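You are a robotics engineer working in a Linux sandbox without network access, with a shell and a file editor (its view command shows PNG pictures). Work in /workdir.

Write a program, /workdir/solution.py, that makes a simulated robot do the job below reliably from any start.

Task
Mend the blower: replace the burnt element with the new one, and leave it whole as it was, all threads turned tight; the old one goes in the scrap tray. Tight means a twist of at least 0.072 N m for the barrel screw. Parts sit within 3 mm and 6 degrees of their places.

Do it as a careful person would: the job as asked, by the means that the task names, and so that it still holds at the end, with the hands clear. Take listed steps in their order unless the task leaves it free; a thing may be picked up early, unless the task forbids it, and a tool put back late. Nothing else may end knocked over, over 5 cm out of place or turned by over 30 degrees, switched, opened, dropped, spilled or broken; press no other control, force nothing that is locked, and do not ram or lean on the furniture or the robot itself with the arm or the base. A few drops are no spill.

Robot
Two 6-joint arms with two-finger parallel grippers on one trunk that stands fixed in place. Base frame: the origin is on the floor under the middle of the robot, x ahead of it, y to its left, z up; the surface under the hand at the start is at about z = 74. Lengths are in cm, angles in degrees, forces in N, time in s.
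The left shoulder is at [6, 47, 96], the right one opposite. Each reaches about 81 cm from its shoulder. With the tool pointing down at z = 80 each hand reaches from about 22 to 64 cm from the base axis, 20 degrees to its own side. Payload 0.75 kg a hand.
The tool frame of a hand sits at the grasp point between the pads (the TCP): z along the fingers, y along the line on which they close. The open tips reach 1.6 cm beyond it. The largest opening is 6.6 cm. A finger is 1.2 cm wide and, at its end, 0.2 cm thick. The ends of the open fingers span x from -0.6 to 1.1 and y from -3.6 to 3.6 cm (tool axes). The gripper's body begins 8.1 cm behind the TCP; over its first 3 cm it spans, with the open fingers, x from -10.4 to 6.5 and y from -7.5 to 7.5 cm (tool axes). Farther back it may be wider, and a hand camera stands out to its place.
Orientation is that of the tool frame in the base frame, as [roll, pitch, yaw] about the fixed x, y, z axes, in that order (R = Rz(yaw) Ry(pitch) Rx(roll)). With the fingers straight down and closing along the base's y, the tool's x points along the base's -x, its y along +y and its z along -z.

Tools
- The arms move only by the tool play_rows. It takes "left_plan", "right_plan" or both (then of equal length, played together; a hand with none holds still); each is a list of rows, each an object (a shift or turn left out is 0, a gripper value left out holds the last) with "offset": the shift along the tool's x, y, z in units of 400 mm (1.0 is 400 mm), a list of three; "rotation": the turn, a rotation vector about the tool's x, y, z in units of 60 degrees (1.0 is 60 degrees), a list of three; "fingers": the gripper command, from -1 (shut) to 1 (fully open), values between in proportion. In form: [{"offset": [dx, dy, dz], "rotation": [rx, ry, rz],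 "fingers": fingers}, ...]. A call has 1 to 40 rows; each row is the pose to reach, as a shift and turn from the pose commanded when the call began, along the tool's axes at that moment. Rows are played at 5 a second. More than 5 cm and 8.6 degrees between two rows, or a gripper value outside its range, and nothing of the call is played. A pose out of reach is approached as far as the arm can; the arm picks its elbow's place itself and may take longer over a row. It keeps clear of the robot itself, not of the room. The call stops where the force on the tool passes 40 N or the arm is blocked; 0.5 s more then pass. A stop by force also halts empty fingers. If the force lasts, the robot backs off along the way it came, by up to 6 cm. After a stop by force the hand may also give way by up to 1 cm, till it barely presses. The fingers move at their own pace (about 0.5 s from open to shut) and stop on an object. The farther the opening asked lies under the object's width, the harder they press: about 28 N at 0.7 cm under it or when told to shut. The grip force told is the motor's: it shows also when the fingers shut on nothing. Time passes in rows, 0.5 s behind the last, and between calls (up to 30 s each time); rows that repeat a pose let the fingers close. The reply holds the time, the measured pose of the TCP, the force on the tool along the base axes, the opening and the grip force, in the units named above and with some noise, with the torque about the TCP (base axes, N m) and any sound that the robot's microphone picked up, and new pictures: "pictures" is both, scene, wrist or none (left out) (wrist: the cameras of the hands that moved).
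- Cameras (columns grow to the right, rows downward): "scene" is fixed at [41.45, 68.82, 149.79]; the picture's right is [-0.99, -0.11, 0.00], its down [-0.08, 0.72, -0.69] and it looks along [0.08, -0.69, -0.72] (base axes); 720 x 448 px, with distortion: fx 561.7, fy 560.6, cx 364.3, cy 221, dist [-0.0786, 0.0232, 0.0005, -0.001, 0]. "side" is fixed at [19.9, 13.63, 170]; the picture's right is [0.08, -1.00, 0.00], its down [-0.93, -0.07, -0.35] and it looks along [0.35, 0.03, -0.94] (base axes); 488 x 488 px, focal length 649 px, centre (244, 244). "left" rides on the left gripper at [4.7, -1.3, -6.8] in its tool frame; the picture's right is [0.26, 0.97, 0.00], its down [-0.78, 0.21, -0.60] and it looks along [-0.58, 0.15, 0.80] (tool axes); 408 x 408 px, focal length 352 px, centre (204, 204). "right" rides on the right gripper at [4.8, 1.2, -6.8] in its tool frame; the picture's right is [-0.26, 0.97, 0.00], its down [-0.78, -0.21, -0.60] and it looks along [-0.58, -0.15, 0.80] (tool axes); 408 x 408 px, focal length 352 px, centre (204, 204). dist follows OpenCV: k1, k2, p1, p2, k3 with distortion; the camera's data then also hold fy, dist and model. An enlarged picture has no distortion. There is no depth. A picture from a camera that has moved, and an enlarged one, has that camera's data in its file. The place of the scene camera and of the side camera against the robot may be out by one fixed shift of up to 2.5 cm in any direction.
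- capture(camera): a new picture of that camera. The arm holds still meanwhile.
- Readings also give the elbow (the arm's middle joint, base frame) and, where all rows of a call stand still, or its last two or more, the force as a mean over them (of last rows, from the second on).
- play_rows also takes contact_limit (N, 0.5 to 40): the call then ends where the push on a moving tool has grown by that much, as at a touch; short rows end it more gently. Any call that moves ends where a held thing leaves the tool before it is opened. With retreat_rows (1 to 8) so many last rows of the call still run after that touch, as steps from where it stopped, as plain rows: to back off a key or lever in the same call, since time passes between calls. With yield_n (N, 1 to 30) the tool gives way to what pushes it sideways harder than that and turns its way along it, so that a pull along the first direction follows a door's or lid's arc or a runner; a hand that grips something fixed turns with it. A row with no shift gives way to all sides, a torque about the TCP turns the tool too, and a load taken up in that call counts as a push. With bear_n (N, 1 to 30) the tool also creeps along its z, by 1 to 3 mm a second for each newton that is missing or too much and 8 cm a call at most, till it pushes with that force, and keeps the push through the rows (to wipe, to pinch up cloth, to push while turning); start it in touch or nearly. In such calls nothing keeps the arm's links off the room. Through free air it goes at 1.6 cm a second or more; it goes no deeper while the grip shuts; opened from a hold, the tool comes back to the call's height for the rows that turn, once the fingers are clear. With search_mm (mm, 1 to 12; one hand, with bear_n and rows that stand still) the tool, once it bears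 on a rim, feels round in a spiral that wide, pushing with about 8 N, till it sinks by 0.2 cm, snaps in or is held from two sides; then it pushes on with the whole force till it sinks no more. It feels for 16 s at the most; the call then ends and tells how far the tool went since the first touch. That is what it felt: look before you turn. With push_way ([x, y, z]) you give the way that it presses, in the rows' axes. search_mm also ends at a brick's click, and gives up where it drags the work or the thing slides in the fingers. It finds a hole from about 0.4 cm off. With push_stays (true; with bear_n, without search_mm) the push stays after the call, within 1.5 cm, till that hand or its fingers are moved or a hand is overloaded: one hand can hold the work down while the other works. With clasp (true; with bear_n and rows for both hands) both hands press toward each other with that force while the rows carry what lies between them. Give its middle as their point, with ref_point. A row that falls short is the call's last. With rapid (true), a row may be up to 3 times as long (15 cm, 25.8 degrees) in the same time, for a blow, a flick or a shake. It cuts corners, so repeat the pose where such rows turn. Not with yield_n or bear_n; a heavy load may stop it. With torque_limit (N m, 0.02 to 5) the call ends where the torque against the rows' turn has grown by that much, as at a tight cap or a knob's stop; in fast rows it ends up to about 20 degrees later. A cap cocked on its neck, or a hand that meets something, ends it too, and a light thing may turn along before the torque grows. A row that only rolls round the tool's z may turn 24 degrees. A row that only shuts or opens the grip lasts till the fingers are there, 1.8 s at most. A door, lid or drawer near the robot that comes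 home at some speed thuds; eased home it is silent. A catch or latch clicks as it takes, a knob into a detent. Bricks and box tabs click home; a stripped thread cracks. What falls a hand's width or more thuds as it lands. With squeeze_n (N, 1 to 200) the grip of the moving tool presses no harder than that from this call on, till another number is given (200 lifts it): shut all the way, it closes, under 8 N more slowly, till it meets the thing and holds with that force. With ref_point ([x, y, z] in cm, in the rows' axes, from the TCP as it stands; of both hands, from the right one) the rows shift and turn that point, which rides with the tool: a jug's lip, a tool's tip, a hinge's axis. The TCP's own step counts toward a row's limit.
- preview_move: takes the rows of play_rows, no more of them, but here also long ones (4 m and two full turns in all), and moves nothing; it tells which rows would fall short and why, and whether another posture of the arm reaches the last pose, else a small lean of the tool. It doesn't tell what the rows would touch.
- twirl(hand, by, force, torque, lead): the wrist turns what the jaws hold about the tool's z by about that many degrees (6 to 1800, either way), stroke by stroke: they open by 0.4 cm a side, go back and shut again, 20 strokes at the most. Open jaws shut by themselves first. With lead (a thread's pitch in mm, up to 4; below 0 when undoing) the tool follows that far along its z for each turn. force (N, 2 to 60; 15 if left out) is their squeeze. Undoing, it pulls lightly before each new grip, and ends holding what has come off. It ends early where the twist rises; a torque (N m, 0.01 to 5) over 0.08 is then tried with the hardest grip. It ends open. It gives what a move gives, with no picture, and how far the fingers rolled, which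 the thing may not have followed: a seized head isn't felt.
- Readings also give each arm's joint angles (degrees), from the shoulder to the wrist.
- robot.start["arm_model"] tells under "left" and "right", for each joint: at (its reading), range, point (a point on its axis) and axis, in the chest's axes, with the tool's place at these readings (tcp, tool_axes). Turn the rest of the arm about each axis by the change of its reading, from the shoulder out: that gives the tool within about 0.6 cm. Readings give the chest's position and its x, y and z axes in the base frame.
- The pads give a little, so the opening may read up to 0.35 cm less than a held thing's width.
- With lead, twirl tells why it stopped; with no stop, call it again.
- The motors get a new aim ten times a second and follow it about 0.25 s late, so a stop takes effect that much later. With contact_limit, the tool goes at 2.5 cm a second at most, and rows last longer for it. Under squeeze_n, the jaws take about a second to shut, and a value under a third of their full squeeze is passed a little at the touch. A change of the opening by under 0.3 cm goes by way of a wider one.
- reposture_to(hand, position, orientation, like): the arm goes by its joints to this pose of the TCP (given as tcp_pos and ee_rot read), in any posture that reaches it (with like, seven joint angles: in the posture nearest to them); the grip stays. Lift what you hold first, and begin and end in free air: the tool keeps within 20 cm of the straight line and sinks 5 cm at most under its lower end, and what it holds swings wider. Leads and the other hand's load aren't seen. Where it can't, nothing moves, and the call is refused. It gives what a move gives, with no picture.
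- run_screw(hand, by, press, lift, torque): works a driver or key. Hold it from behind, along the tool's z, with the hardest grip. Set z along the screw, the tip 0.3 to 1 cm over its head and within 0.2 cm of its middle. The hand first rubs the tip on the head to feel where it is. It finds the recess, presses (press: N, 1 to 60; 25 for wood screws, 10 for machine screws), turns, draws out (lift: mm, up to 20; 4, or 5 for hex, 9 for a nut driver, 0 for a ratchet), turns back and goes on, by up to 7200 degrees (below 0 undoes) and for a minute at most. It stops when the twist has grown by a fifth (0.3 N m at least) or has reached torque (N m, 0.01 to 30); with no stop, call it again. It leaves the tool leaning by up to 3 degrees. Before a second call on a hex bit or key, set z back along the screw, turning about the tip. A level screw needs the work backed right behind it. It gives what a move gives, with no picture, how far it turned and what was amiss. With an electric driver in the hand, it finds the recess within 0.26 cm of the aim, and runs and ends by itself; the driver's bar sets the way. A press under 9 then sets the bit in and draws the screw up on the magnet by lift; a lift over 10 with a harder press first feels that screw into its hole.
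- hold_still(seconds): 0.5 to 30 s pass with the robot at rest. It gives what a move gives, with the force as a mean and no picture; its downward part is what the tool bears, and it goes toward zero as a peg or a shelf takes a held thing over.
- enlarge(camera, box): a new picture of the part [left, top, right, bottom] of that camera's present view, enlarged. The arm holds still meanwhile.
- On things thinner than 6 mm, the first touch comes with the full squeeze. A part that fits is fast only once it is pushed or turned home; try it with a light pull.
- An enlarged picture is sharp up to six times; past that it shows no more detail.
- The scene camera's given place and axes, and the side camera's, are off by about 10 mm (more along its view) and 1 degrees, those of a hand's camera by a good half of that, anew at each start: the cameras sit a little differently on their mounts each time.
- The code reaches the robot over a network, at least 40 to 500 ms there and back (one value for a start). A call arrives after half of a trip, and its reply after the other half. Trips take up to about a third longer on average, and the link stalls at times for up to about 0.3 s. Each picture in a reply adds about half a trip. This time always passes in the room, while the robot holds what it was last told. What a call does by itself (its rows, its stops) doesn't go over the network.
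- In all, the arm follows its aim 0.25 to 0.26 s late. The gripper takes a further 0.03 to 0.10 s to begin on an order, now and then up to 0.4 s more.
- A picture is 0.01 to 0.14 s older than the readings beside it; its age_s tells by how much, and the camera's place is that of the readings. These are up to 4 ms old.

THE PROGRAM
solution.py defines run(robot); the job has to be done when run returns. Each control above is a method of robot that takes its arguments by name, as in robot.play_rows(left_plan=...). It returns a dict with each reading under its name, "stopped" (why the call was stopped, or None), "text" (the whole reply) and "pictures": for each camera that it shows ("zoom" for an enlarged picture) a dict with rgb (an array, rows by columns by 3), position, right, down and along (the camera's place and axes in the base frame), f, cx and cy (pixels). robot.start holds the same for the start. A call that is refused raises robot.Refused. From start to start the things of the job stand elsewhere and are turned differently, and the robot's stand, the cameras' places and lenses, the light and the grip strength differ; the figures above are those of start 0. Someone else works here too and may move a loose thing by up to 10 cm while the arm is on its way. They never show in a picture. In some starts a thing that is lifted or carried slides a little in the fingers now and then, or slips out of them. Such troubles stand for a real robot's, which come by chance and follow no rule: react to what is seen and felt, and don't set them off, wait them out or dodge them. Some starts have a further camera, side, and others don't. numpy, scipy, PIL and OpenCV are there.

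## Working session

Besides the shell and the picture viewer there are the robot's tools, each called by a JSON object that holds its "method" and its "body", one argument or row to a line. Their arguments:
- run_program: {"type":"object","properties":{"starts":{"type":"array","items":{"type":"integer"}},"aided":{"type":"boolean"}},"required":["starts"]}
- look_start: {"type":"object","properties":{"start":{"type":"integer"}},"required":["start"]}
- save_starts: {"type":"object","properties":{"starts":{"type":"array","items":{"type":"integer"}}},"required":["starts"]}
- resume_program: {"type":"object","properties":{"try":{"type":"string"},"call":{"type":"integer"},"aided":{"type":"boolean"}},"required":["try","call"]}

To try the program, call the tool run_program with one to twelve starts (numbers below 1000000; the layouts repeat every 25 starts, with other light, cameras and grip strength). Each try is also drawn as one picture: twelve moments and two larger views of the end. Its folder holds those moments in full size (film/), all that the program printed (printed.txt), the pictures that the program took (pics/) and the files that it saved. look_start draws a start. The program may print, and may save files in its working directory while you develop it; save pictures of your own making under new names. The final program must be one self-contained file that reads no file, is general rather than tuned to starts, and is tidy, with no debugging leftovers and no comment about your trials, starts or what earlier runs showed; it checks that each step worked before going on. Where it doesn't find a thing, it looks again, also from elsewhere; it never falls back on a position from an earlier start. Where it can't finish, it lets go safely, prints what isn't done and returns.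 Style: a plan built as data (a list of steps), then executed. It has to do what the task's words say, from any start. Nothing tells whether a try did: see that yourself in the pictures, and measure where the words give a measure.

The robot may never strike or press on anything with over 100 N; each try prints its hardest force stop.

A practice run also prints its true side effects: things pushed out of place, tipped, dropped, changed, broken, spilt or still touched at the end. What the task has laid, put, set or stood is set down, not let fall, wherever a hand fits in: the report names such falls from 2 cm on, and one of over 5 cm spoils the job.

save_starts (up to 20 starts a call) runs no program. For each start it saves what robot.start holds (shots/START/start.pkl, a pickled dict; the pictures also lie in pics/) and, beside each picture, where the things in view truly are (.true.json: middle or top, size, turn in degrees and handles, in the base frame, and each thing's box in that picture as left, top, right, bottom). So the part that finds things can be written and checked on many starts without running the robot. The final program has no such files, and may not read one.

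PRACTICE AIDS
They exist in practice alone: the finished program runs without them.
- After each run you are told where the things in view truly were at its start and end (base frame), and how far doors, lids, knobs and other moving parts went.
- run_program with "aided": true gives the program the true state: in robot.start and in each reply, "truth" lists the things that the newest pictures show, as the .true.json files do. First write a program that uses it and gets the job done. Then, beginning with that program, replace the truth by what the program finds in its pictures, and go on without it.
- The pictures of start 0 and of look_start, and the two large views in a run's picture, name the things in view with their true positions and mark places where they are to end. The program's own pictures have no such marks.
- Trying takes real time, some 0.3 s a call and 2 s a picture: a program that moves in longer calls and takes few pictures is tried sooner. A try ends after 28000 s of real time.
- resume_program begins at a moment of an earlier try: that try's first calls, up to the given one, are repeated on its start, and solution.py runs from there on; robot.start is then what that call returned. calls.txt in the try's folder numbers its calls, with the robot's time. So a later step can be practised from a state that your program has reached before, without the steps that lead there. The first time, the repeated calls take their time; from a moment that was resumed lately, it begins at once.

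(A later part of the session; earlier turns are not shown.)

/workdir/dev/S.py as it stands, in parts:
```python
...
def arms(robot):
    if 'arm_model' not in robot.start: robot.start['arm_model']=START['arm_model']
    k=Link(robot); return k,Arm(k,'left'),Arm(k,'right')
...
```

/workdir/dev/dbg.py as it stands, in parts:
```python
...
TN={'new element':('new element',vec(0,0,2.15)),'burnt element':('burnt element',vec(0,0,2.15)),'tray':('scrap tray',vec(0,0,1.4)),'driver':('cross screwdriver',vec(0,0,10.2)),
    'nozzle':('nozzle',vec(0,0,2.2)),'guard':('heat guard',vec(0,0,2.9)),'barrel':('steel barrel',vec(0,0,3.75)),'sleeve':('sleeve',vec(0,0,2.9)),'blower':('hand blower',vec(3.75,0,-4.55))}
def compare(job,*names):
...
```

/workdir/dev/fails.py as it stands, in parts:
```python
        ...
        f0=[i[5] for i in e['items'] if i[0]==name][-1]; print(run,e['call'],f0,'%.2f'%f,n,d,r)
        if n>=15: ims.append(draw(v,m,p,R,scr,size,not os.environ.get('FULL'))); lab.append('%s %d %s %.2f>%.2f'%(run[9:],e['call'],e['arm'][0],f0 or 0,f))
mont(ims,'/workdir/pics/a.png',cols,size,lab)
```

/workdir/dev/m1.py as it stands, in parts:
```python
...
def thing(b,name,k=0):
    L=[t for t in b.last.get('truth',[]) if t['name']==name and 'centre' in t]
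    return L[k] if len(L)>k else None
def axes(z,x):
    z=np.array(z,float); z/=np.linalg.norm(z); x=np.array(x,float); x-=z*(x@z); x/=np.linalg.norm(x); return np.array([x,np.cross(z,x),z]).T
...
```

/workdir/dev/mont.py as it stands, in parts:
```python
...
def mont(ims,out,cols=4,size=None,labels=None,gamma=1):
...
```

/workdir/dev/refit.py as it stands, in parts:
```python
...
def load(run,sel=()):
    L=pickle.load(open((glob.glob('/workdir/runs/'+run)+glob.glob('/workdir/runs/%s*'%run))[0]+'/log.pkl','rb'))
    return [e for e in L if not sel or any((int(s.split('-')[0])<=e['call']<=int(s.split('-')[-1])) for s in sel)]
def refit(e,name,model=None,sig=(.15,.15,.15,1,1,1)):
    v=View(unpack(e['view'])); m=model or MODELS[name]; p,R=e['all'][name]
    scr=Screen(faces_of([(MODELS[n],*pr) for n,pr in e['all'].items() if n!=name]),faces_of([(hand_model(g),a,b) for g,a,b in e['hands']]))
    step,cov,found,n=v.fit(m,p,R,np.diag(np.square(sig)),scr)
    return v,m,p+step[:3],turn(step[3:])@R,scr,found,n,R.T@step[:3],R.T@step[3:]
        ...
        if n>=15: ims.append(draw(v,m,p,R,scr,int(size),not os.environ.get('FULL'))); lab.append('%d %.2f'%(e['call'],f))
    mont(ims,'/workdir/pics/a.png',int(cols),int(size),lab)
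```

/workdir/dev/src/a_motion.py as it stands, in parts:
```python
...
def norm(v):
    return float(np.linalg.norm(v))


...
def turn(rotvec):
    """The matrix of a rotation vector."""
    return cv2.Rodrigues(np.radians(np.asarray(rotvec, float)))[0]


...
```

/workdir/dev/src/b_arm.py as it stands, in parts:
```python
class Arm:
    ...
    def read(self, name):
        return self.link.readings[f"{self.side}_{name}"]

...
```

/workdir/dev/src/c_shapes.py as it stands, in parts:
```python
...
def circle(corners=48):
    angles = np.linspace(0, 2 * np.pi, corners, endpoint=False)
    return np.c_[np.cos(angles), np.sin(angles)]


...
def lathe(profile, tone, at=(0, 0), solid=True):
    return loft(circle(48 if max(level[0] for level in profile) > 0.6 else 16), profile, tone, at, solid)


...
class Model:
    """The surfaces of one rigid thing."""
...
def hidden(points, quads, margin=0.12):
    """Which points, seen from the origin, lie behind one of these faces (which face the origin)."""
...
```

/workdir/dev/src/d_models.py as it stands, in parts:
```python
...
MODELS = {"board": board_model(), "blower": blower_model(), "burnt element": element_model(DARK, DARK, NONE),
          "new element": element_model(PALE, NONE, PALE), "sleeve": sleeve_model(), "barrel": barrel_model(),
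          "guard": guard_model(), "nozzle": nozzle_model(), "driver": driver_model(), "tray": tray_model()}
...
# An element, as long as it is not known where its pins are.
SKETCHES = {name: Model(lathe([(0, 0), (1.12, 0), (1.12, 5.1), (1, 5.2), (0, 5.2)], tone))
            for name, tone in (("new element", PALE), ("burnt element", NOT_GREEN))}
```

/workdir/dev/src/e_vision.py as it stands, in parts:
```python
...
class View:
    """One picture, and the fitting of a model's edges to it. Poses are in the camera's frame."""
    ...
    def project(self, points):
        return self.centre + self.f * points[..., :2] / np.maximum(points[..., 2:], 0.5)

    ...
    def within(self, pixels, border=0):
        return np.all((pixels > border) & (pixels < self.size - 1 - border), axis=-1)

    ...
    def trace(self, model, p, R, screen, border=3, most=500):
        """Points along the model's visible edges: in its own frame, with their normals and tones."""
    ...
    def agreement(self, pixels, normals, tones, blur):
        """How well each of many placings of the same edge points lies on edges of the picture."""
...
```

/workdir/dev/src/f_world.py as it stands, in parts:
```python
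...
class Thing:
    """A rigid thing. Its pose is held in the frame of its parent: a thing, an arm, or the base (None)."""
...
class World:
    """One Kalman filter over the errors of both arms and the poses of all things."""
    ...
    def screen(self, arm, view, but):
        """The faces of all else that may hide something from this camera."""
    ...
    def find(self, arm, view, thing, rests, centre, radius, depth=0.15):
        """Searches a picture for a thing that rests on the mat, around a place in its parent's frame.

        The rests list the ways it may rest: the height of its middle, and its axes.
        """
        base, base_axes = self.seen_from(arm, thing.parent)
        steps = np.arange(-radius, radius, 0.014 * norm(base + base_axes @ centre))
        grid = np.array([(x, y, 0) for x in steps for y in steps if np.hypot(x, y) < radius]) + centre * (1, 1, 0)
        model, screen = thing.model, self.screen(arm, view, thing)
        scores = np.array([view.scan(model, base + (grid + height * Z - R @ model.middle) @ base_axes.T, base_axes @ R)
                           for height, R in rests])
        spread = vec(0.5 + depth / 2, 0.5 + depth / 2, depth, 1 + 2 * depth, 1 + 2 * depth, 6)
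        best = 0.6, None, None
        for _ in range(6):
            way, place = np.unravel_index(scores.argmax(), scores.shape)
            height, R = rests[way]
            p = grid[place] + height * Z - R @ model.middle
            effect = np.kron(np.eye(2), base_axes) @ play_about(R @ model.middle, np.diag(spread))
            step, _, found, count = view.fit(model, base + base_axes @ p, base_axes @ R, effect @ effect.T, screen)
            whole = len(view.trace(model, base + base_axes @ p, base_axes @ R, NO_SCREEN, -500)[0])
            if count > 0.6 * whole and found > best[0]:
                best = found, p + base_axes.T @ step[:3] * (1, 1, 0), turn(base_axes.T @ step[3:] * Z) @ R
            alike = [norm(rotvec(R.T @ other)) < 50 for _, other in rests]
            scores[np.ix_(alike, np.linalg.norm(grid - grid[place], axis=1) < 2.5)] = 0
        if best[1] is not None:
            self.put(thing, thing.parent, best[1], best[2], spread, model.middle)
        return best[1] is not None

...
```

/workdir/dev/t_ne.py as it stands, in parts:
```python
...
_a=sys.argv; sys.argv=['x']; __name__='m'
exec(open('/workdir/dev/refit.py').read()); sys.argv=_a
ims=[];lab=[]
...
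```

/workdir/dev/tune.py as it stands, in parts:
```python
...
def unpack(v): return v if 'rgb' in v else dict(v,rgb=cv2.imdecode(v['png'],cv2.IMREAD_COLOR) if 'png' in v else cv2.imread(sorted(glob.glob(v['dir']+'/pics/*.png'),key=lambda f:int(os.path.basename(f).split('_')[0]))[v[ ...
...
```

```bash
cd /workdir && cat > dev/t_seek.py <<'EOF'
# offline test of World.find on logged views: python3 dev/t_seek.py name every runs...
import sys
_a=sys.argv; sys.argv=['x']; __name__='m'
exec(open('/workdir/dev/refit.py').read()); sys.argv=_a
class H:
    def __init__(s,side,gap): s.side,s.gap=side,gap
class W(World):
    def __init__(s,e):
        s.e=e; s.things={n:Thing(n,MODELS[n],None) for n in MODELS}; s.arms=[H('left',e['hands'][0][0]),H('right',e['hands'][1][0])]
        for n in e['all']: s.things[n].p=ORIGIN
    def seen_from(s,arm,item,change=None): return s.e['hands'][s.arms.index(item)][1:] if isinstance(item,H) else s.e['all'][item.name]
    def put(s,thing,parent,p,R,*a): thing.p,thing.R=p,R
def true_place(start,name):
    T=[t for f in glob.glob('/workdir/shots/%d/pics/*.true.json'%start) for t in json.load(open(f)) if 'centre' in t]
    b=[t for t in T if t['name']=='heat guard'][0]; t=[t for t in T if name in t['name']][0]
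    R=turn(Z*(b['yaw']+90)); p=R.T@(vec(*t['centre'])-b['centre']); return p*(1,1,0)
if __name__=='m' and len(sys.argv)>2:
  name=sys.argv[1]; every=int(sys.argv[2]); out=[]; ims=[]; lab=[]
  for run in sys.argv[3:]:
    s=int(run.split('start')[1]); L=load(run); k=0
    for e in L:
        if e['view']['f']>400 or 'board' not in e['all'] or not any(i[0]=='board' and (i[5] or 0)>.4 for i in e['items']): continue
        b,B=e['all']['board']; eye=-B.T@b; d=B[2]; 
        if d[2]>-.3 or eye[2]<21: continue
        k+=1
        if k%every: continue
        centre=eye-d*eye[2]/d[2]
        if name=='new element': true=true_place(s,name)+1.15*Z
        elif name in e['all']:
            p,R=e['all'][name]; true=B.T@(p+R@MODELS[name].middle-b)
            if true[2]>5: continue
        else: continue
        w=W(e); t=w[name]; t.p=None; t.parent=w['board']; t.model=SKETCHES.get(name,t.model)
        if name!='new element': w['new element'].p=None
        v=View(unpack(e['view'])); t0=time.time(); INFO=[]
        px=v.project(b+B@true); inview=v.within(px,25) and norm((true-centre)[:2])<16 and not hidden((b+B@true)[None],np.concatenate(w.screen(None,v,t)))[0]
        ok=w.find(None,v,t,RESTS[name],centre,17)
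        err=norm((t.p+t.R@t.model.middle-true)[:2]) if ok else None
        res='hit' if ok and err<1.5 else 'FALSE' if ok else 'MISS' if inview else 'none'
        out.append(res); print(run,e['call'],res,'%.2f'%err if ok else '','%.1fs'%(time.time()-t0),' '.join('%s%s'%('*' if norm((i[0]-true)[:2])<1.5 else '',np.round(i[1:],2)) for i in INFO),flush=True)
        if res in('FALSE','MISS'):
            im=v.rgb.astype(np.uint8).copy(); cv2.circle(im,tuple(px.astype(int)),14,(0,255,255),1)
            if ok: cv2.circle(im,tuple(v.project(b+B@(t.p+t.R@t.model.middle)).astype(int)),14,(255,0,255),2)
            ims.append(im); lab.append('%s %d %s'%(run[9:],e['call'],res))
  print(collections.Counter(out))
  if ims: mont(ims[:20],'/workdir/pics/a.png',5,310,lab)
EOF
python3 - <<'EOF'
import re
f='/workdir/dev/src/d_models.py'; s=open(f).read()
old=s[s.index('SKETCHES = '):]
s=s.replace(old,'''SKETCHES = {name: Model(lathe([(0, 0), (1.05, 0), (1.15, 0.1), (1.15, 0.7), (1.02, 0.71), (1.02, 4.49), (1.15, 4.5),
                               (1.15, 5.1), (1.05, 5.2), (0, 5.2)], tone))
            for name, tone in (("new element", PALE), ("burnt element", NOT_GREEN))}
''')
open(f,'w').write(s)
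f='/workdir/dev/src/f_world.py'; s=open(f).read()
s=s.replace('''            if count > 0.6 * whole and found > best[0]:''','''            at,axes=base + base_axes @ p+step[:3],turn(step[3:])@base_axes @ R; l,n,t=view.trace(model,at,axes,screen); INFO.append((base_axes.T@(at+axes@model.middle-base),scores.max(),found,count/max(whole,1),view.agreement(view.project(l@axes.T+at),n,t,2) if len(l) else 0))
            if count > 0.6 * whole and found > best[0]:''')
open(f,'w').write(s)
EOF
(python3 dev/t_seek.py "new element" 3 068_start1 068_start3 068_start8 > /tmp/o1.txt &  python3 dev/t_seek.py "new element" 3 068_start2 068_start4 068_start5 068_start17 > /tmp/o2.txt; wait); cut -c1-220 /tmp/o1.txt /tmp/o2.txt
```

```text
Traceback (most recent call last):
  File "/workdir/dev/t_seek.py", line 28, in <module>
    if name=='new element': true=true_place(s,name)+1.15*Z
                                 ~~~~~~~~~~^^^^^^^^
  File "/workdir/dev/t_seek.py", line 15, in true_place
    b=[t for t in T if t['name']=='heat guard'][0]; t=[t for t in T if name in t['name']][0]
      ~~~~~~~~~~~~~~~~~~~~~~~~~~~~~~~~~~~~~~~~~^^^
IndexError: list index out of range
Traceback (most recent call last):
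  File "/workdir/dev/t_seek.py", line 28, in <module>
    if name=='new element': true=true_place(s,name)+1.15*Z
                                 ~~~~~~~~~~^^^^^^^^
  File "/workdir/dev/t_seek.py", line 15, in true_place
    b=[t for t in T if t['name']=='heat guard'][0]; t=[t for t in T if name in t['name']][0]
      ~~~~~~~~~~~~~~~~~~~~~~~~~~~~~~~~~~~~~~~~~^^^
IndexError: list index out of range
```

```bash
cd /workdir && python3 - <<'EOF'
f='/workdir/dev/t_seek.py'; s=open(f).read()
s=s.replace("t['name']=='heat guard'","'board' in t['name']").replace("return p*(1,1,0)","return p*(1,1,0)-1.5*X")
open(f,'w').write(s)
EOF
(python3 dev/t_seek.py "new element" 3 068_start1 068_start3 068_start8 > /tmp/o1.txt &  python3 dev/t_seek.py "new element" 3 068_start2 068_start4 068_start5 068_start17 > /tmp/o2.txt; wait); cut -c1-200 /tmp/o1.txt /tmp/o2.txt
```

```text
Traceback (most recent call last):
  File "/workdir/dev/t_seek.py", line 28, in <module>
    if name=='new element': true=true_place(s,name)+1.15*Z
                                 ~~~~~~~~~~^^^^^^^^
  File "/workdir/dev/t_seek.py", line 15, in true_place
    b=[t for t in T if 'board' in t['name']][0]; t=[t for t in T if name in t['name']][0]
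      ~~~~~~~~~~~~~~~~~~~~~~~~~~~~~~~~~~~~~~^^^
IndexError: list index out of range
Traceback (most recent call last):
  File "/workdir/dev/t_seek.py", line 28, in <module>
    if name=='new element': true=true_place(s,name)+1.15*Z
                                 ~~~~~~~~~~^^^^^^^^
  File "/workdir/dev/t_seek.py", line 15, in true_place
    b=[t for t in T if 'board' in t['name']][0]; t=[t for t in T if name in t['name']][0]
      ~~~~~~~~~~~~~~~~~~~~~~~~~~~~~~~~~~~~~~^^^
IndexError: list index out of range
```

```bash
cd /workdir && ls shots; ls shots/2/pics; cat shots/2/pics/000_scene.true.json | head -c 1500; ls runs/068_start2 | head -30
```

```text
0
1
10
11
12
13
14
15
16
17
18
19
2
20
21
22
23
24
25
26
27
28
29
3
4
5
6
7
8
9
000_left.json
000_left.png
000_left.true.json
000_right.json
000_right.png
000_right.true.json
000_scene.json
000_scene.png
000_scene.true.json
000_side.json
000_side.png
000_side.true.json
{"time_s": 0.0, "things": [{"name": "ceramic diffuser", "centre": [50.5, 19.0, 90.4], "size": [2.8, 2.8, 1.5], "yaw": -90.0, "tilt": 0, "foot_top_z": [89.7, 91.2]}, {"name": "steel barrel", "centre": [50.5, 19.0, 88.1], "size": [7.3, 3.3, 7.5], "yaw": -90.0, "tilt": 0, "foot_top_z": [84.4, 91.9], "box": [351, 185, 371, 199]}, {"name": "heat guard", "centre": [50.5, 19.0, 87.3], "size": [8.2, 8.2, 5.8], "yaw": -90.0, "tilt": 0, "foot_top_z": [84.4, 90.2], "box": [336, 190, 386, 238]}, {"name": "new element", "centre": [58.3, 8.6, 76.0], "size": [2.3, 2.3, 6.1], "yaw": -179.0, "tilt": 90, "foot_top_z": [74.9, 77.2], "box": [412, 278, 438, 309]}, {"name": "nozzle", "centre": [50.5, 19.0, 93.5], "size": [3.3, 3.3, 4.4], "yaw": -90.0, "tilt": 0, "foot_top_z": [91.3, 95.7], "box": [351, 161, 372, 189]}, {"name": "scrap tray", "top": [58.4, -4.3, 75.3], "size":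 [11.0, 8.0], "yaw": 7.0}, {"name": "cross screwdriver", "centre": [39.0, -5.0, 76.4], "size": [20.4, 3.4, 3.1], "yaw": 90.0, "tilt": 0, "foot_top_z": [74.9, 78.0], "handles": [[39.0, -10.6, 76.4]], "box": [312, 333, 364, 447]}, {"name": "hand blower", "centre": [54.3, 19.0, 79.8], "size": [14.0, 20.5, 9.9], "yaw": -90.0, "tilt": 0, "foot_top_z": [74.9, 84.8], "box": [315, 222, 438, 302]}, {"name": "blower kit board", "centre": [49.0, 19.0, 74.9], "size": [84.0, 34.0, 1.9], "yaw": -90.0, "tilt": 0, "foot_top_z": [74.0, 75.9], "box": [232, 165, 586, 456]}, {"name": "scrap tray", "centre": [58.4, -4.3, 76.3], "size": [12.0, 9.0,c108.pkl
c381.pkl
c42.pkl
c560.pkl
c590.pkl
c616.pkl
c649.pkl
c694.pkl
c699.pkl
c701.pkl
c706.pkl
c708.pkl
c713.pkl
c715.pkl
c720.pkl
c722.pkl
c727.pkl
c737.pkl
c738.pkl
c74.pkl
calls.txt
film
film.png
log.pkl
pics
printed.txt
solution.py
states.txt
```

```bash
cd /workdir && sed -i "s/for t in json.load(open(f)) if/for t in json.load(open(f))['things'] if/" dev/t_seek.py
(python3 dev/t_seek.py "new element" 3 068_start1 068_start3 068_start8 > /tmp/o1.txt &  python3 dev/t_seek.py "new element" 3 068_start2 068_start4 068_start5 068_start17 > /tmp/o2.txt; wait); cut -c1-200 /tmp/o1.txt /tmp/o2.txt
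```

```text
068_start1 21 hit 0.42 0.7s *[0.78 0.93 1.   0.85] *[0.55 0.92 0.96 0.83] [0.53 0.63 0.55 0.63] [0.51 0.56 0.52 0.43] [0.48 0.58 0.32 0.55] [0.47 0.59 0.66 0.48]
068_start1 29 hit 0.42 0.4s *[0.81 0.77 1.02 0.84] *[0.55 0.47 1.   0.81] [0.51 0.49 0.73 0.39] [0.5 0.  0.  0. ] [0.49 0.2  0.74 0.27] [0.46 0.   0.   0.  ]
068_start1 37 none  0.7s [0.51 0.48 0.77 0.42] [0.48 0.34 0.7  0.22] [0.47 0.42 0.62 0.36] [0.46 0.21 0.52 0.26] [0.44 0.41 0.9  0.32] [0.42 0.19 0.6  0.31]
068_start1 45 FALSE 31.63 0.7s [0.48 0.64 1.02 0.37] [0.48 0.31 0.64 0.23] [0.47 0.22 0.68 0.21] [0.46 0.15 0.42 0.26] [0.44 0.   0.   0.  ] [0.44 0.3  0.85 0.38]
068_start1 64 none  1.0s [0.62 0.14 0.3  0.29] [0.58 0.21 0.73 0.32] [0.56 0.49 0.85 0.37] [0.55 0.47 0.55 0.32] [0.52 0.14 0.66 0.23] [0.51 0.56 0.61 0.32]
068_start1 84 none  1.3s [0.56 0.19 0.57 0.3 ] [0.52 0.52 0.75 0.17] [0.51 0.2  0.62 0.25] [0.49 0.5  0.56 0.15] [0.49 0.39 0.96 0.43] [0.47 0.44 0.84 0.34]
068_start1 157 none  0.6s [0.52 0.   0.   0.  ] [0.5  0.38 0.71 0.4 ] [0.47 0.   0.1  0.06] [0.42 0.   0.   0.08] [0.39 0.13 0.58 0.15] [0.39 0.   0.   0.  ]
068_start1 227 none  0.6s [0.53 0.   0.1  0.01] [0.48 0.36 0.69 0.4 ] [0.44 0.   0.   0.  ] [0.42 0.   0.   0.06] [0.41 0.56 0.52 0.47] [0.39 0.   0.   0.  ]
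068_start1 572 none  0.8s [0.54 0.57 1.02 0.46] [0.49 0.   0.1  0.12] [0.49 0.   0.   0.  ] [0.47 0.   0.   0.  ] [0.46 0.26 0.83 0.26] [0.45 0.   0.   0.  ]
068_start1 602 none  0.9s [0.56 0.   0.   0.  ] [0.52 0.54 0.95 0.37] [0.51 0.19 0.66 0.26] [0.5 0.  0.  0. ] [0.47 0.   0.   0.  ] [0.46 0.31 0.85 0.36]
068_start1 614 none  1.2s [0.58 0.55 0.73 0.21] [0.53 0.29 0.64 0.27] [0.52 0.43 0.91 0.21] [0.51 0.26 0.82 0.15] [0.49 0.31 0.55 0.35] [0.48 0.   0.   0.  ]
068_start1 647 none  1.5s [0.48 0.21 0.63 0.22] [0.47 0.17 0.68 0.24] [0.47 0.33 0.48 0.15] [0.47 0.14 0.71 0.16] [0.46 0.26 0.55 0.27] [0.45 0.   0.   0.  ]
068_start1 705 none  1.0s [0.75 0.5  0.63 0.61] [0.61 0.   0.17 0.33] [0.61 0.35 0.62 0.33] [0.57 0.32 0.62 0.42] [0.54 0.   0.13 0.18] [0.53 0.24 0.6  0.21]
068_start1 737 hit 0.44 0.7s *[0.77 0.84 1.   0.86] [0.53 0.26 0.84 0.36] [0.52 0.   0.06 0.26] *[0.49 0.57 1.   0.85] [0.48 0.38 1.1  0.29] [0.46 0.49 0.72 0.45]
068_start1 748 none  0.6s [0.52 0.57 1.   0.42] [0.45 0.6  1.05 0.4 ] [0.43 0.51 1.07 0.43] [0.42 0.41 0.89 0.35] [0.4  0.   0.07 0.13] [0.39 0.12 1.   0.11]
068_start1 760 FALSE 31.56 0.6s [0.48 0.61 1.   0.4 ] [0.45 0.34 0.94 0.36] [0.41 0.44 0.71 0.17] [0.4  0.12 0.66 0.18] [0.4 0.5 1.  0.4] [0.39 0.   0.07 0.36]
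068_start1 775 none  0.5s [0.5  0.52 1.   0.39] [0.42 0.2  0.88 0.16] [0.42 0.5  0.95 0.36] [0.41 0.49 0.86 0.32] [0.4  0.42 1.02 0.27] [0.39 0.57 1.   0.37]
068_start3 21 hit 0.42 0.8s *[0.78 0.95 1.03 0.88] [0.55 0.41 0.74 0.48] [0.48 0.   0.   0.  ] [0.47 0.   0.09 0.13] [0.47 0.77 0.48 0.65] [0.46 0.   0.   0.  ]
068_start3 29 none  0.3s [0.55 0.33 0.8  0.38] [0.55 0.52 0.77 0.45] [0.49 0.   0.   0.  ] [0.47 0.   0.   0.  ] [0.46 0.   0.04 0.28] [0.45 0.   0.   0.  ]
068_start3 37 none  0.6s [0.51 0.11 0.83 0.2 ] [0.49 0.2  0.72 0.28] [0.42 0.43 0.83 0.43] [0.42 0.21 0.7  0.29] [0.41 0.35 0.92 0.38] [0.41 0.16 0.55 0.14]
068_start3 44 none  0.6s [0.5  0.51 1.   0.38] [0.48 0.5  0.72 0.41] [0.47 0.54 0.88 0.37] [0.46 0.38 0.91 0.34] [0.43 0.   0.   0.  ] [0.43 0.33 1.02 0.42]
068_start3 57 none  1.0s [0.52 0.22 0.76 0.25] [0.49 0.28 0.55 0.24] [0.46 0.15 0.58 0.22] [0.46 0.22 0.84 0.22] [0.45 0.42 0.56 0.19] [0.45 0.23 0.7  0.25]
068_start3 84 none  1.2s [0.51 0.34 0.7  0.25] [0.48 0.27 0.67 0.34] [0.47 0.   0.   0.  ] [0.46 0.26 0.78 0.2 ] [0.46 0.   0.   0.  ] [0.45 0.49 0.61 0.3 ]
068_start3 154 FALSE 17.02 0.7s [0.56 0.6  0.8  0.38] [0.49 0.   0.   0.  ] [0.49 0.   0.16 0.18] [0.46 0.6  0.45 0.42] [0.44 0.22 0.86 0.24] [0.43 0.   0.   0.29]
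068_start3 509 hit 0.43 0.5s *[0.81 0.85 0.98 0.85] [0.56 0.   0.   0.  ] [0.55 0.   0.   0.  ] [0.55 0.38 0.37 0.3 ] [0.49 0.   0.05 0.  ] [0.47 0.   0.07 0.26]
068_start3 556 hit 0.28 1.6s *[0.68 0.73 0.84 0.77] [0.63 0.35 0.84 0.4 ] [0.46 0.24 0.87 0.21] [0.45 0.28 0.68 0.26] [0.44 0.3  0.61 0.25] [0.44 0.   0.1  0.  ]
068_start3 612 hit 0.42 1.2s *[0.78 0.81 0.92 0.85] [0.53 0.47 0.85 0.41] [0.53 0.4  0.71 0.27] [0.53 0.52 0.52 0.49] [0.52 0.62 0.75 0.41] [0.49 0.55 0.52 0.67]
068_start3 674 hit 0.36 0.6s *[0.76 0.91 0.97 0.83] [0.49 0.57 1.02 0.4 ] [0.45 0.49 0.84 0.38] [0.44 0.18 0.67 0.27] [0.44 0.53 0.94 0.4 ] [0.43 0.   0.   0.  ]
068_start3 692 hit 0.35 0.8s *[0.82 0.9  1.02 0.84] [0.49 0.44 0.98 0.4 ] [0.47 0.46 0.83 0.38] [0.45 0.38 0.9  0.38] [0.44 0.33 0.76 0.28] [0.43 0.54 0.9  0.41]
068_start3 704 hit 0.40 0.7s *[0.79 0.84 1.02 0.83] [0.48 0.58 1.   0.44] [0.47 0.3  0.92 0.36] [0.46 0.29 0.97 0.2 ] [0.46 0.34 0.88 0.35] [0.44 0.   0.   0.  ]
068_start3 716 hit 0.34 0.7s *[0.75 0.91 1.   0.84] [0.49 0.41 0.94 0.37] [0.47 0.49 1.   0.38] [0.45 0.35 0.84 0.36] [0.44 0.28 0.63 0.27] [0.43 0.47 0.92 0.35]
068_start3 728 hit 0.36 0.6s *[0.82 0.86 1.   0.83] [0.49 0.57 1.05 0.38] [0.47 0.22 0.62 0.26] [0.45 0.31 0.98 0.35] [0.45 0.   0.   0.  ] [0.44 0.59 0.54 0.58]
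068_start8 21 none  0.8s [0.7  0.51 0.96 0.54] [0.48 0.   0.19 0.29] [0.48 0.   0.   0.  ] [0.44 0.   0.   0.41] [0.44 0.   0.   0.  ] [0.43 0.26 0.77 0.3 ]
068_start8 29 none  0.5s [0.6  0.52 0.79 0.41] [0.54 0.49 0.71 0.43] [0.48 0.55 0.92 0.41] [0.46 0.   0.   0.  ] [0.44 0.   0.   0.  ] [0.42 0.44 0.85 0.35]
068_start8 37 hit 0.46 0.7s *[0.68 0.72 1.   0.72] *[0.64 0.73 1.   0.74] [0.47 0.27 1.   0.12] [0.47 0.24 1.   0.11] [0.46 0.46 1.04 0.44] [0.46 0.25 0.83 0.17]
068_start8 43 none  0.6s [0.56 0.34 0.57 0.42] [0.53 0.53 0.66 0.39] [0.52 0.1  0.37 0.16] [0.51 0.   0.   0.  ] [0.51 0.   0.   0.  ] [0.46 0.   0.   0.  ]
068_start8 51 MISS  0.7s *[0.61 0.47 0.86 0.69] *[0.6  0.45 0.86 0.68] [0.53 0.   0.   0.  ] [0.45 0.   0.16 0.1 ] [0.43 0.3  1.12 0.35] [0.43 0.25 0.91 0.38]
068_start8 60 MISS  0.9s [0.57 0.56 0.93 0.49] *[0.55 0.47 0.74 0.6 ] [0.53 0.33 0.56 0.28] [0.53 0.23 0.54 0.31] [0.52 0.45 1.02 0.34] [0.49 0.37 0.76 0.33]
068_start8 85 none  0.9s [0.57 0.44 1.   0.38] [0.49 0.   0.   0.  ] [0.47 0.21 0.74 0.19] [0.47 0.39 0.98 0.41] [0.46 0.36 1.02 0.49] [0.44 0.17 0.7  0.21]
068_start8 101 none  1.2s [0.55 0.34 0.9  0.48] [0.53 0.28 0.55 0.15] [0.49 0.33 0.51 0.18] [0.48 0.66 0.43 0.2 ] [0.47 0.34 1.01 0.4 ] [0.46 0.16 0.65 0.22]
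068_start8 395 hit 0.77 0.4s [0.64 0.36 0.85 0.49] [0.58 0.25 0.98 0.36] *[0.55 0.61 0.65 0.79] [0.53 0.49 0.93 0.47] *[0.52 0.64 0.65 0.8 ] [0.51 0.29 1.04 0.37]
068_start8 553 hit 0.76 0.4s *[0.66 0.61 0.73 0.79] *[0.64 0.58 0.73 0.76] [0.59 0.23 0.67 0.33] [0.52 0.21 1.   0.33] [0.51 0.3  1.02 0.35] [0.47 0.46 0.82 0.4 ]
068_start8 832 none  1.0s [0.47 0.43 0.99 0.4 ] [0.46 0.25 0.71 0.21] [0.43 0.35 0.87 0.33] [0.4  0.24 0.71 0.14] [0.4  0.1  0.94 0.19] [0.39 0.   0.   0.  ]
068_start8 863 none  1.3s [0.54 0.57 0.69 0.32] *[0.52 0.44 0.79 0.66] [0.5  0.39 0.8  0.38] [0.48 0.29 0.51 0.29] [0.48 0.31 1.01 0.43] [0.48 0.24 0.99 0.43]
068_start8 899 none  1.0s [0.6  0.47 0.84 0.46] [0.47 0.13 0.8  0.24] [0.47 0.25 1.02 0.42] [0.46 0.21 0.52 0.34] [0.44 0.34 1.   0.44] [0.43 0.25 0.84 0.29]
068_start8 930 none  0.5s [0.66 0.28 0.64 0.5 ] [0.59 0.   0.31 0.28] [0.57 0.32 0.81 0.38] [0.55 0.   0.   0.  ] [0.53 0.21 0.68 0.49] [0.5  0.4  0.67 0.41]
068_start8 969 none  0.5s [0.61 0.   0.02 0.7 ] [0.59 0.22 0.61 0.25] [0.58 0.   0.   0.  ] [0.55 0.1  0.63 0.23] [0.51 0.33 0.85 0.11] [0.5  0.   0.16 0.12]
068_start8 1019 hit 0.69 0.5s *[0.72 0.61 0.93 0.77] *[0.69 0.5  0.89 0.77] [0.51 0.59 0.93 0.39] [0.49 0.37 0.75 0.32] [0.49 0.45 0.83 0.4 ] [0.49 0.31 1.02 0.35]
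068_start8 1026 none  0.7s [0.45 0.   0.   0.  ] [0.43 0.1  0.95 0.2 ] [0.43 0.36 0.66 0.4 ] [0.4 0.  0.  0. ] [0.4  0.36 0.66 0.21] [0.4  0.   0.04 0.48]
068_start8 1034 none  0.7s [0.5  0.4  0.74 0.3 ] [0.44 0.6  0.51 0.43] [0.4  0.49 0.63 0.38] [0.39 0.09 0.64 0.12] [0.38 0.44 0.65 0.33] [0.38 0.16 0.7  0.15]
068_start8 1042 hit 0.50 0.7s *[0.73 0.77 1.03 0.79] *[0.66 0.74 1.02 0.79] [0.47 0.43 1.   0.39] [0.43 0.34 0.76 0.27] [0.42 0.35 0.8  0.18] [0.41 0.38 0.53 0.32]
068_start8 1053 none  0.6s [0.49 0.36 0.65 0.39] [0.45 0.31 1.   0.38] [0.44 0.39 0.82 0.26] [0.41 0.36 1.04 0.31] [0.4  0.24 0.98 0.29] [0.38 0.14 0.65 0.14]
068_start8 1060 hit 0.43 0.7s *[0.72 0.7  0.9  0.78] *[0.66 0.7  0.92 0.78] [0.45 0.38 1.03 0.35] [0.42 0.4  1.   0.35] [0.42 0.26 0.78 0.22] [0.42 0.4  1.   0.4 ]
068_start8 1067 none  0.7s [0.45 0.08 0.58 0.25] [0.45 0.06 0.31 0.07] [0.43 0.31 0.53 0.13] [0.43 0.   0.   0.  ] [0.4  0.16 0.73 0.23] [0.37 0.17 0.52 0.15]
068_start8 1079 hit 0.60 0.5s *[0.76 0.57 0.91 0.77] *[0.7  0.63 0.87 0.74] [0.57 0.5  0.98 0.4 ] [0.51 0.56 0.76 0.42] [0.48 0.21 1.07 0.37] [0.47 0.53 0.68 0.46]
068_start8 1086 none  0.7s [0.56 0.4  0.86 0.5 ] [0.52 0.39 0.9  0.39] [0.47 0.37 0.64 0.27] [0.45 0.32 1.02 0.34] [0.44 0.3  0.98 0.26] [0.42 0.36 0.98 0.3 ]
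068_start8 1093 hit 0.62 0.7s *[0.65 0.46 0.84 0.72] *[0.6  0.6  0.87 0.74] [0.54 0.   0.03 0.32] [0.51 0.   0.   0.23] [0.47 0.46 0.96 0.38] [0.46 0.4  0.8  0.47]
068_start8 1101 none  0.7s [0.56 0.42 0.57 0.38] [0.55 0.45 1.   0.5 ] [0.54 0.36 0.89 0.46] [0.54 0.41 0.69 0.45] [0.53 0.37 1.   0.46] [0.53 0.41 1.   0.47]
068_start8 1112 none  0.5s *[0.69 0.6  0.91 0.72] *[0.63 0.52 0.89 0.74] [0.52 0.45 0.98 0.36] [0.51 0.56 0.98 0.42] [0.47 0.26 1.   0.35] [0.46 0.41 0.65 0.33]
068_start8 1119 none  0.6s [0.49 0.   0.   0.  ] [0.43 0.11 0.98 0.18] [0.42 0.56 0.57 0.48] [0.42 0.28 0.93 0.28] [0.42 0.   0.02 0.65] [0.41 0.   0.   0.  ]
068_start8 1127 none  0.6s [0.53 0.38 0.71 0.38] [0.46 0.55 0.52 0.45] [0.4  0.38 0.61 0.38] [0.4  0.25 0.8  0.22] [0.39 0.49 0.64 0.35] [0.36 0.5  0.69 0.38]
068_start8 1135 hit 0.84 0.7s *[0.72 0.67 1.02 0.73] *[0.66 0.74 1.   0.73] [0.49 0.46 0.79 0.47] [0.47 0.43 0.75 0.46] [0.45 0.19 0.6  0.23] [0.43 0.15 0.63 0.24]
Counter({'none': 36, 'hit': 21, 'FALSE': 3, 'MISS': 2})
068_start2 21 hit 0.38 0.8s *[0.81 0.69 1.02 0.86] [0.54 0.   0.   0.  ] [0.53 0.   0.   0.  ] [0.5  0.42 0.84 0.49] [0.49 0.   0.   0.  ] [0.46 0.33 0.7  0.45]
068_start2 29 MISS  0.5s *[0.86 0.57 1.   0.84] [0.57 0.59 0.85 0.57] [0.53 0.5  0.9  0.36] [0.5  0.51 0.86 0.46] [0.5  0.36 1.02 0.47] [0.5  0.33 1.   0.47]
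068_start2 37 hit 0.44 0.7s *[0.85 0.64 1.02 0.76] [0.51 0.32 0.84 0.4 ] [0.51 0.33 0.98 0.47] [0.5  0.28 1.   0.06] [0.49 0.31 1.04 0.44] [0.49 0.34 0.81 0.35]
068_start2 45 hit 0.32 0.7s *[0.84 0.75 0.85 0.85] [0.65 0.46 0.87 0.58] [0.53 0.5  0.64 0.42] [0.53 0.55 0.72 0.45] [0.52 0.53 0.65 0.31] [0.5  0.52 0.68 0.28]
068_start2 60 none  1.0s [0.64 0.59 0.73 0.5 ] [0.62 0.   0.2  0.02] [0.56 0.51 0.82 0.56] [0.55 0.   0.07 0.19] [0.54 0.57 0.57 0.37] [0.48 0.26 0.7  0.28]
068_start2 83 MISS  1.4s [0.68 0.41 0.41 0.45] [0.53 0.39 0.9  0.43] [0.52 0.21 0.52 0.09] *[0.51 0.53 0.72 0.49] [0.5  0.41 0.77 0.51] [0.5  0.12 0.57 0.19]
068_start2 164 MISS  0.7s *[0.71 0.71 0.55 0.82] [0.57 0.59 0.69 0.57] [0.5 0.  0.  0. ] [0.48 0.4  1.05 0.33] [0.45 0.48 0.91 0.45] [0.44 0.   0.   0.  ]
068_start2 593 none  0.8s [0.6  0.4  1.07 0.45] [0.56 0.   0.   0.  ] [0.55 0.54 0.86 0.54] [0.53 0.52 0.71 0.34] [0.51 0.   0.12 0.14] [0.51 0.   0.11 0.08]
068_start2 620 hit 0.35 1.0s *[0.85 0.75 0.93 0.84] [0.7  0.56 0.84 0.61] [0.55 0.   0.   0.  ] [0.52 0.39 0.9  0.45] [0.49 0.41 0.62 0.27] [0.49 0.45 0.87 0.46]
068_start2 637 none  1.2s [0.59 0.3  0.75 0.25] [0.54 0.43 0.59 0.29] [0.49 0.   0.   0.  ] [0.49 0.33 0.78 0.36] [0.47 0.48 0.27 0.32] [0.46 0.   0.   0.  ]
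068_start2 661 hit 0.32 1.5s *[0.8  0.71 0.91 0.81] [0.66 0.27 0.37 0.48] [0.57 0.36 0.89 0.48] [0.52 0.36 0.74 0.45] [0.49 0.56 0.26 0.6 ] [0.49 0.12 0.76 0.27]
068_start2 699 hit 0.40 0.6s *[0.79 0.75 0.96 0.85] [0.58 0.42 0.83 0.5 ] [0.53 0.62 0.71 0.44] [0.51 0.42 0.69 0.31] [0.5  0.45 0.9  0.58] [0.49 0.42 0.95 0.46]
068_start2 708 none  1.0s [0.62 0.09 0.38 0.11] [0.53 0.52 0.36 0.45] [0.52 0.   0.22 0.21] [0.52 0.   0.17 0.27] [0.44 0.33 0.77 0.39] [0.43 0.   0.   0.  ]
068_start2 720 hit 0.42 0.6s *[0.76 0.76 1.02 0.87] [0.59 0.37 0.89 0.51] [0.54 0.41 0.59 0.2 ] [0.53 0.44 0.94 0.52] [0.52 0.63 0.8  0.46] [0.52 0.46 0.91 0.49]
068_start4 21 none  0.8s [0.6 0.  0.  0. ] [0.5 0.  0.  0. ] [0.48 0.   0.23 0.01] [0.48 0.   0.   0.  ] [0.47 0.71 0.41 0.74] [0.44 0.62 0.52 0.55]
068_start4 29 hit 0.54 0.5s *[0.74 0.92 0.98 0.83] [0.52 0.28 0.77 0.3 ] [0.52 0.46 0.98 0.48] [0.49 0.   0.   0.  ] [0.49 0.   0.   0.  ] [0.48 0.   0.   0.  ]
068_start4 37 hit 0.34 0.8s *[0.78 0.89 0.98 0.86] [0.51 0.48 1.   0.45] [0.47 0.4  0.88 0.38] [0.47 0.47 0.95 0.44] [0.44 0.19 0.78 0.33] [0.44 0.4  0.98 0.42]
068_start4 45 hit 0.62 0.8s *[0.79 0.68 0.92 0.8 ] [0.57 0.33 0.79 0.54] [0.55 0.46 0.66 0.44] [0.51 0.25 0.54 0.22] [0.47 0.   0.13 0.19] [0.47 0.52 1.   0.47]
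068_start4 59 none  1.1s [0.71 0.24 0.48 0.23] [0.56 0.41 0.92 0.49] [0.5  0.39 0.91 0.43] [0.46 0.39 0.93 0.27] [0.46 0.13 0.84 0.07] [0.46 0.31 0.72 0.23]
068_start4 88 none  1.4s [0.51 0.38 0.59 0.34] [0.5  0.54 0.48 0.31] [0.5  0.47 0.89 0.45] [0.48 0.46 0.73 0.35] [0.47 0.   0.   0.  ] [0.46 0.35 0.73 0.36]
068_start4 166 none  0.5s [0.5 0.  0.  0. ] [0.48 0.   0.09 0.27] [0.45 0.38 0.78 0.39] [0.45 0.   0.   0.  ] [0.44 0.   0.12 0.1 ] [0.44 0.   0.   0.  ]
068_start4 373 hit 0.78 0.6s *[0.65 0.79 0.73 0.83] [0.54 0.32 0.65 0.16] [0.48 0.26 0.72 0.32] [0.45 0.   0.04 0.63] [0.43 0.   0.   0.  ] [0.43 0.   0.   0.  ]
068_start4 603 none  1.4s [0.52 0.49 1.06 0.43] [0.42 0.14 0.7  0.14] [0.42 0.25 0.93 0.28] [0.42 0.33 0.74 0.05] [0.41 0.26 1.01 0.35] [0.41 0.24 0.79 0.22]
068_start4 641 none  1.4s [0.53 0.56 0.65 0.48] [0.5  0.19 0.51 0.24] [0.46 0.29 0.66 0.27] [0.45 0.   0.   0.  ] [0.44 0.18 0.41 0.25] [0.44 0.19 0.84 0.31]
068_start4 670 none  1.5s [0.57 0.43 0.75 0.51] [0.51 0.21 0.67 0.21] [0.48 0.31 1.   0.37] [0.46 0.46 0.9  0.5 ] [0.46 0.47 0.49 0.25] [0.45 0.23 0.44 0.16]
068_start4 772 MISS  0.6s [0.51 0.   0.   0.  ] [0.5  0.23 0.81 0.27] [0.47 0.16 0.35 0.36] [0.47 0.21 0.69 0.38] [0.47 0.46 1.   0.48] [0.46 0.17 0.58 0.25]
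068_start4 786 none  0.6s [0.5  0.56 1.   0.44] [0.44 0.   0.   0.  ] [0.4  0.6  1.   0.32] [0.4  0.4  1.   0.33] [0.4  0.36 0.92 0.29] [0.39 0.1  0.92 0.15]
068_start4 795 none  0.7s [0.54 0.   0.18 0.  ] [0.51 0.   0.22 0.02] [0.48 0.62 0.48 0.56] [0.43 0.   0.   0.  ] [0.43 0.   0.2  0.04] [0.41 0.11 0.96 0.1 ]
068_start4 803 none  0.7s [0.53 0.24 0.81 0.28] [0.53 0.5  0.4  0.18] [0.51 0.57 0.57 0.43] [0.49 0.54 0.63 0.37] [0.44 0.14 1.02 0.19] [0.43 0.36 0.71 0.37]
068_start4 810 FALSE 21.69 0.8s [0.76 0.82 0.99 0.85] [0.44 0.47 0.82 0.31] [0.42 0.35 0.8  0.26] [0.42 0.43 0.7  0.43] [0.42 0.25 1.02 0.16] [0.42 0.32 1.   0.38]
068_start4 822 MISS  0.8s [0.43 0.3  0.83 0.29] [0.43 0.38 1.   0.4 ] [0.43 0.52 0.98 0.46] [0.42 0.16 0.98 0.19] [0.41 0.36 0.74 0.29] [0.41 0.25 0.61 0.23]
068_start4 830 FALSE 21.77 0.7s [0.64 0.74 0.73 0.86] [0.48 0.41 1.   0.42] [0.48 0.4  1.   0.34] [0.46 0.43 1.02 0.43] [0.46 0.24 0.95 0.28] [0.45 0.32 0.94 0.4 ]
068_start4 842 none  0.5s [0.53 0.58 1.   0.45] [0.44 0.   0.   0.  ] [0.42 0.6  1.   0.38] [0.42 0.45 1.02 0.34] [0.41 0.51 1.02 0.38] [0.39 0.36 1.02 0.39]
068_start4 851 none  0.6s [0.59 0.   0.23 0.01] [0.5  0.   0.21 0.05] [0.47 0.   0.23 0.01] [0.45 0.   0.19 0.06] [0.44 0.   0.   0.  ] [0.43 0.56 0.55 0.49]
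068_start5 21 FALSE 34.35 0.8s [0.57 0.   0.   0.  ] [0.48 0.   0.23 0.52] [0.47 0.   0.   0.  ] *[0.46 0.64 0.83 0.8 ] [0.45 0.65 0.78 0.52] [0.43 0.69 0.53 0.56]
068_start5 29 hit 0.47 0.5s *[0.85 0.65 1.02 0.84] *[0.73 0.68 0.96 0.84] [0.54 0.44 0.72 0.51] [0.51 0.44 0.78 0.48] [0.51 0.   0.   0.  ] [0.5  0.43 0.93 0.44]
068_start5 36 hit 0.87 0.7s *[0.79 0.72 1.02 0.81] *[0.73 0.58 1.02 0.81] [0.51 0.5  0.84 0.4 ] [0.42 0.21 1.   0.32] [0.41 0.31 0.9  0.3 ] [0.4  0.43 1.04 0.41]
068_start5 44 hit 0.44 0.7s *[0.8  0.68 1.   0.78] *[0.74 0.74 0.98 0.78] [0.57 0.53 0.84 0.59] [0.56 0.38 0.68 0.53] [0.55 0.   0.1  0.09] [0.54 0.44 0.94 0.48]
068_start5 60 none  1.0s [0.61 0.   0.15 0.29] [0.59 0.76 0.36 0.81] [0.57 0.36 0.52 0.34] [0.54 0.4  0.87 0.47] [0.51 0.   0.   0.  ] [0.5  0.71 0.34 0.73]
068_start5 86 MISS  1.3s [0.53 0.   0.15 0.  ] [0.53 0.45 0.71 0.4 ] [0.46 0.12 0.6  0.09] [0.45 0.35 0.51 0.39] [0.45 0.35 0.82 0.36] [0.44 0.34 0.84 0.34]
068_start5 169 none  0.6s [0.72 0.58 0.58 0.6 ] [0.58 0.21 0.88 0.44] [0.56 0.3  0.81 0.47] [0.51 0.26 0.35 0.32] [0.5  0.3  0.59 0.5 ] [0.5  0.5  0.83 0.37]
068_start5 540 none  0.9s [0.53 0.33 0.96 0.45] [0.52 0.   0.   0.  ] [0.49 0.29 0.94 0.37] [0.49 0.6  1.02 0.41] [0.49 0.39 0.79 0.37] [0.48 0.49 0.84 0.46]
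068_start5 580 hit 0.42 1.0s *[0.78 0.68 0.99 0.76] *[0.66 0.67 1.02 0.78] [0.58 0.24 0.63 0.26] [0.57 0.49 0.8  0.57] [0.57 0.   0.   0.  ] [0.55 0.42 0.73 0.52]
068_start5 614 hit 0.43 1.1s *[0.78 0.6  1.01 0.72] *[0.72 0.65 0.99 0.74] [0.58 0.56 0.84 0.55] [0.55 0.17 0.62 0.25] [0.53 0.35 0.89 0.39] [0.51 0.38 0.9  0.35]
068_start5 682 hit 0.44 0.6s *[0.73 0.69 1.   0.82] *[0.7  0.69 1.02 0.82] [0.57 0.37 0.98 0.44] [0.53 0.61 0.67 0.57] [0.5  0.3  1.   0.22] [0.49 0.22 0.84 0.37]
068_start5 702 hit 0.44 0.6s *[0.85 0.76 1.02 0.82] *[0.73 0.76 1.   0.82] [0.58 0.62 0.65 0.59] [0.56 0.41 1.   0.42] [0.51 0.61 0.96 0.36] [0.5  0.27 0.94 0.35]
068_start5 710 hit 0.44 0.7s *[0.77 0.98 1.02 0.84] *[0.77 0.98 0.96 0.87] [0.53 0.53 0.52 0.51] [0.49 0.4  0.94 0.41] [0.45 0.36 0.71 0.37] [0.45 0.22 0.65 0.29]
068_start5 724 hit 0.78 0.7s *[0.84 0.6  1.02 0.86] *[0.69 0.62 0.97 0.86] [0.54 0.41 0.85 0.47] [0.5  0.36 0.84 0.44] [0.49 0.46 0.98 0.53] [0.45 0.34 0.89 0.34]
068_start5 741 none  0.7s [0.53 0.48 0.76 0.45] [0.5  0.44 0.81 0.44] [0.49 0.26 0.52 0.22] [0.45 0.44 0.77 0.37] [0.45 0.49 0.63 0.44] [0.44 0.34 0.78 0.39]
068_start17 21 none  0.8s [0.6 0.  0.  0. ] *[0.59 0.52 0.98 0.79] [0.52 0.   0.   0.  ] *[0.51 0.28 0.9  0.42] [0.48 0.   0.19 0.12] [0.47 0.   0.   0.  ]
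068_start17 29 hit 0.51 0.5s *[0.83 0.69 0.98 0.79] [0.57 0.41 0.83 0.42] [0.53 0.5  0.79 0.48] [0.52 0.54 0.98 0.46] [0.49 0.53 0.83 0.35] [0.48 0.   0.   0.  ]
068_start17 37 hit 0.57 0.7s *[0.8  0.7  0.98 0.79] *[0.46 0.57 1.03 0.81] *[0.45 0.67 1.09 0.79] [0.44 0.27 0.81 0.36] [0.42 0.42 1.02 0.4 ] [0.41 0.17 0.61 0.15]
068_start17 43 hit 0.49 0.5s *[0.79 0.86 1.05 0.84] [0.59 0.52 0.55 0.5 ] [0.54 0.46 0.66 0.39] [0.54 0.21 0.37 0.19] [0.54 0.   0.   0.  ] [0.5  0.79 0.59 0.52]
068_start17 51 hit 0.48 0.6s *[0.79 0.62 0.93 0.77] [0.54 0.5  0.69 0.39] [0.54 0.   0.   0.  ] [0.51 0.   0.12 0.19] [0.51 0.16 0.85 0.22] *[0.45 0.5  1.02 0.73]
068_start17 59 none  0.8s [0.6  0.38 0.95 0.5 ] [0.55 0.39 1.02 0.5 ] [0.54 0.33 1.   0.49] [0.54 0.46 1.   0.49] [0.54 0.37 1.   0.47] [0.54 0.33 1.   0.47]
068_start17 100 hit 0.47 0.4s *[0.81 0.64 1.   0.82] [0.66 0.56 0.87 0.55] [0.51 0.4  0.82 0.4 ] [0.48 0.   0.04 0.  ] [0.48 0.37 0.98 0.38] [0.46 0.26 0.67 0.26]
068_start17 196 MISS  0.5s *[0.86 0.6  1.   0.81] [0.6  0.57 0.73 0.57] [0.53 0.29 0.62 0.39] [0.46 0.1  1.02 0.22] [0.46 0.23 0.84 0.31] [0.46 0.29 0.76 0.39]
Counter({'hit': 25, 'none': 22, 'MISS': 7, 'FALSE': 3})
```

```bash
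cd /workdir && python3 - <<'EOF'
f='/workdir/dev/t_seek.py'; s=open(f).read()
s=s.replace("out.append(res); print(run","out.append(res); ALL+=[(norm((i[0]-true)[:2])<1.0,*i[1:]) for i in INFO if i[3]>.6 and (norm((i[0]-true)[:2])<1.0 or norm((i[0]-true)[:2])>2.5)]\n        if os.environ.get('V'): print(run")
s=s.replace("out=[]; ims","out=[]; ALL=[]; ims").replace("  print(collections.Counter(out))","""  print(name,collections.Counter(out)); A=np.array(ALL,float)
  for tag,m,q in (('true',1,[0,5,20,50]),('false',0,[90,97,99,100])):
    B=A[A[:,0]==m]
    if len(B): print('  ',tag,len(B),'found',np.percentile(B[:,2],q),'agree',np.percentile(B[:,4],q),'sum',np.percentile(B[:,2]+B[:,4],q))""")
open(f,'w').write(s)
EOF
R="068_start1 068_start2 068_start3 068_start5 068_start8 068_start13"
(for n in driver nozzle guard; do python3 dev/t_seek.py $n 6 $R; done > /tmp/o1.txt & for n in tray barrel sleeve; do python3 dev/t_seek.py $n 6 $R; done > /tmp/o2.txt; wait); cat /tmp/o1.txt /tmp/o2.txt
```

```text
driver Counter({'none': 38})
   false 108 found [0.44 0.51 0.52 0.52] agree [0.44 0.49 0.51 0.54] sum [0.88 0.93 0.96 1.07]
nozzle Counter({'none': 31, 'FALSE': 4, 'hit': 1})
   true 1 found [0.73 0.73 0.73 0.73] agree [0.52 0.52 0.52 0.52] sum [1.25 1.25 1.25 1.25]
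   false 103 found [0.56 0.63 0.65 0.67] agree [0.59 0.62 0.63 0.64] sum [1.14 1.2  1.22 1.25]
guard Counter({'none': 27, 'hit': 2, 'MISS': 1})
   true 3 found [0.58 0.6  0.65 0.76] agree [0.51 0.52 0.53 0.57] sum [1.27 1.27 1.27 1.27]
   false 81 found [0.33 0.37 0.41 0.41] agree [0.37 0.4  0.41 0.43] sum [0.69 0.77 0.79 0.79]
tray Counter({'none': 30, 'FALSE': 10, 'hit': 3})
   true 6 found [0.95 0.95 0.95 0.96] agree [0.82 0.82 0.82 0.84] sum [1.77 1.77 1.78 1.8 ]
   false 72 found [0.74 0.77 0.77 0.77] agree [0.46 0.47 0.47 0.47] sum [1.2  1.21 1.23 1.23]
barrel Counter({'none': 23})
   false 116 found [0.46 0.49 0.52 0.55] agree [0.48 0.54 0.64 0.65] sum [0.9  0.96 1.15 1.18]
sleeve Counter({'none': 18, 'hit': 2})
   true 2 found [0.95 0.95 0.95 0.96] agree [0.6  0.6  0.61 0.61] sum [1.55 1.56 1.56 1.57]
   false 56 found [0.34 0.44 0.47 0.48] agree [0.34 0.35 0.36 0.38] sum [0.68 0.75 0.8  0.81]
```

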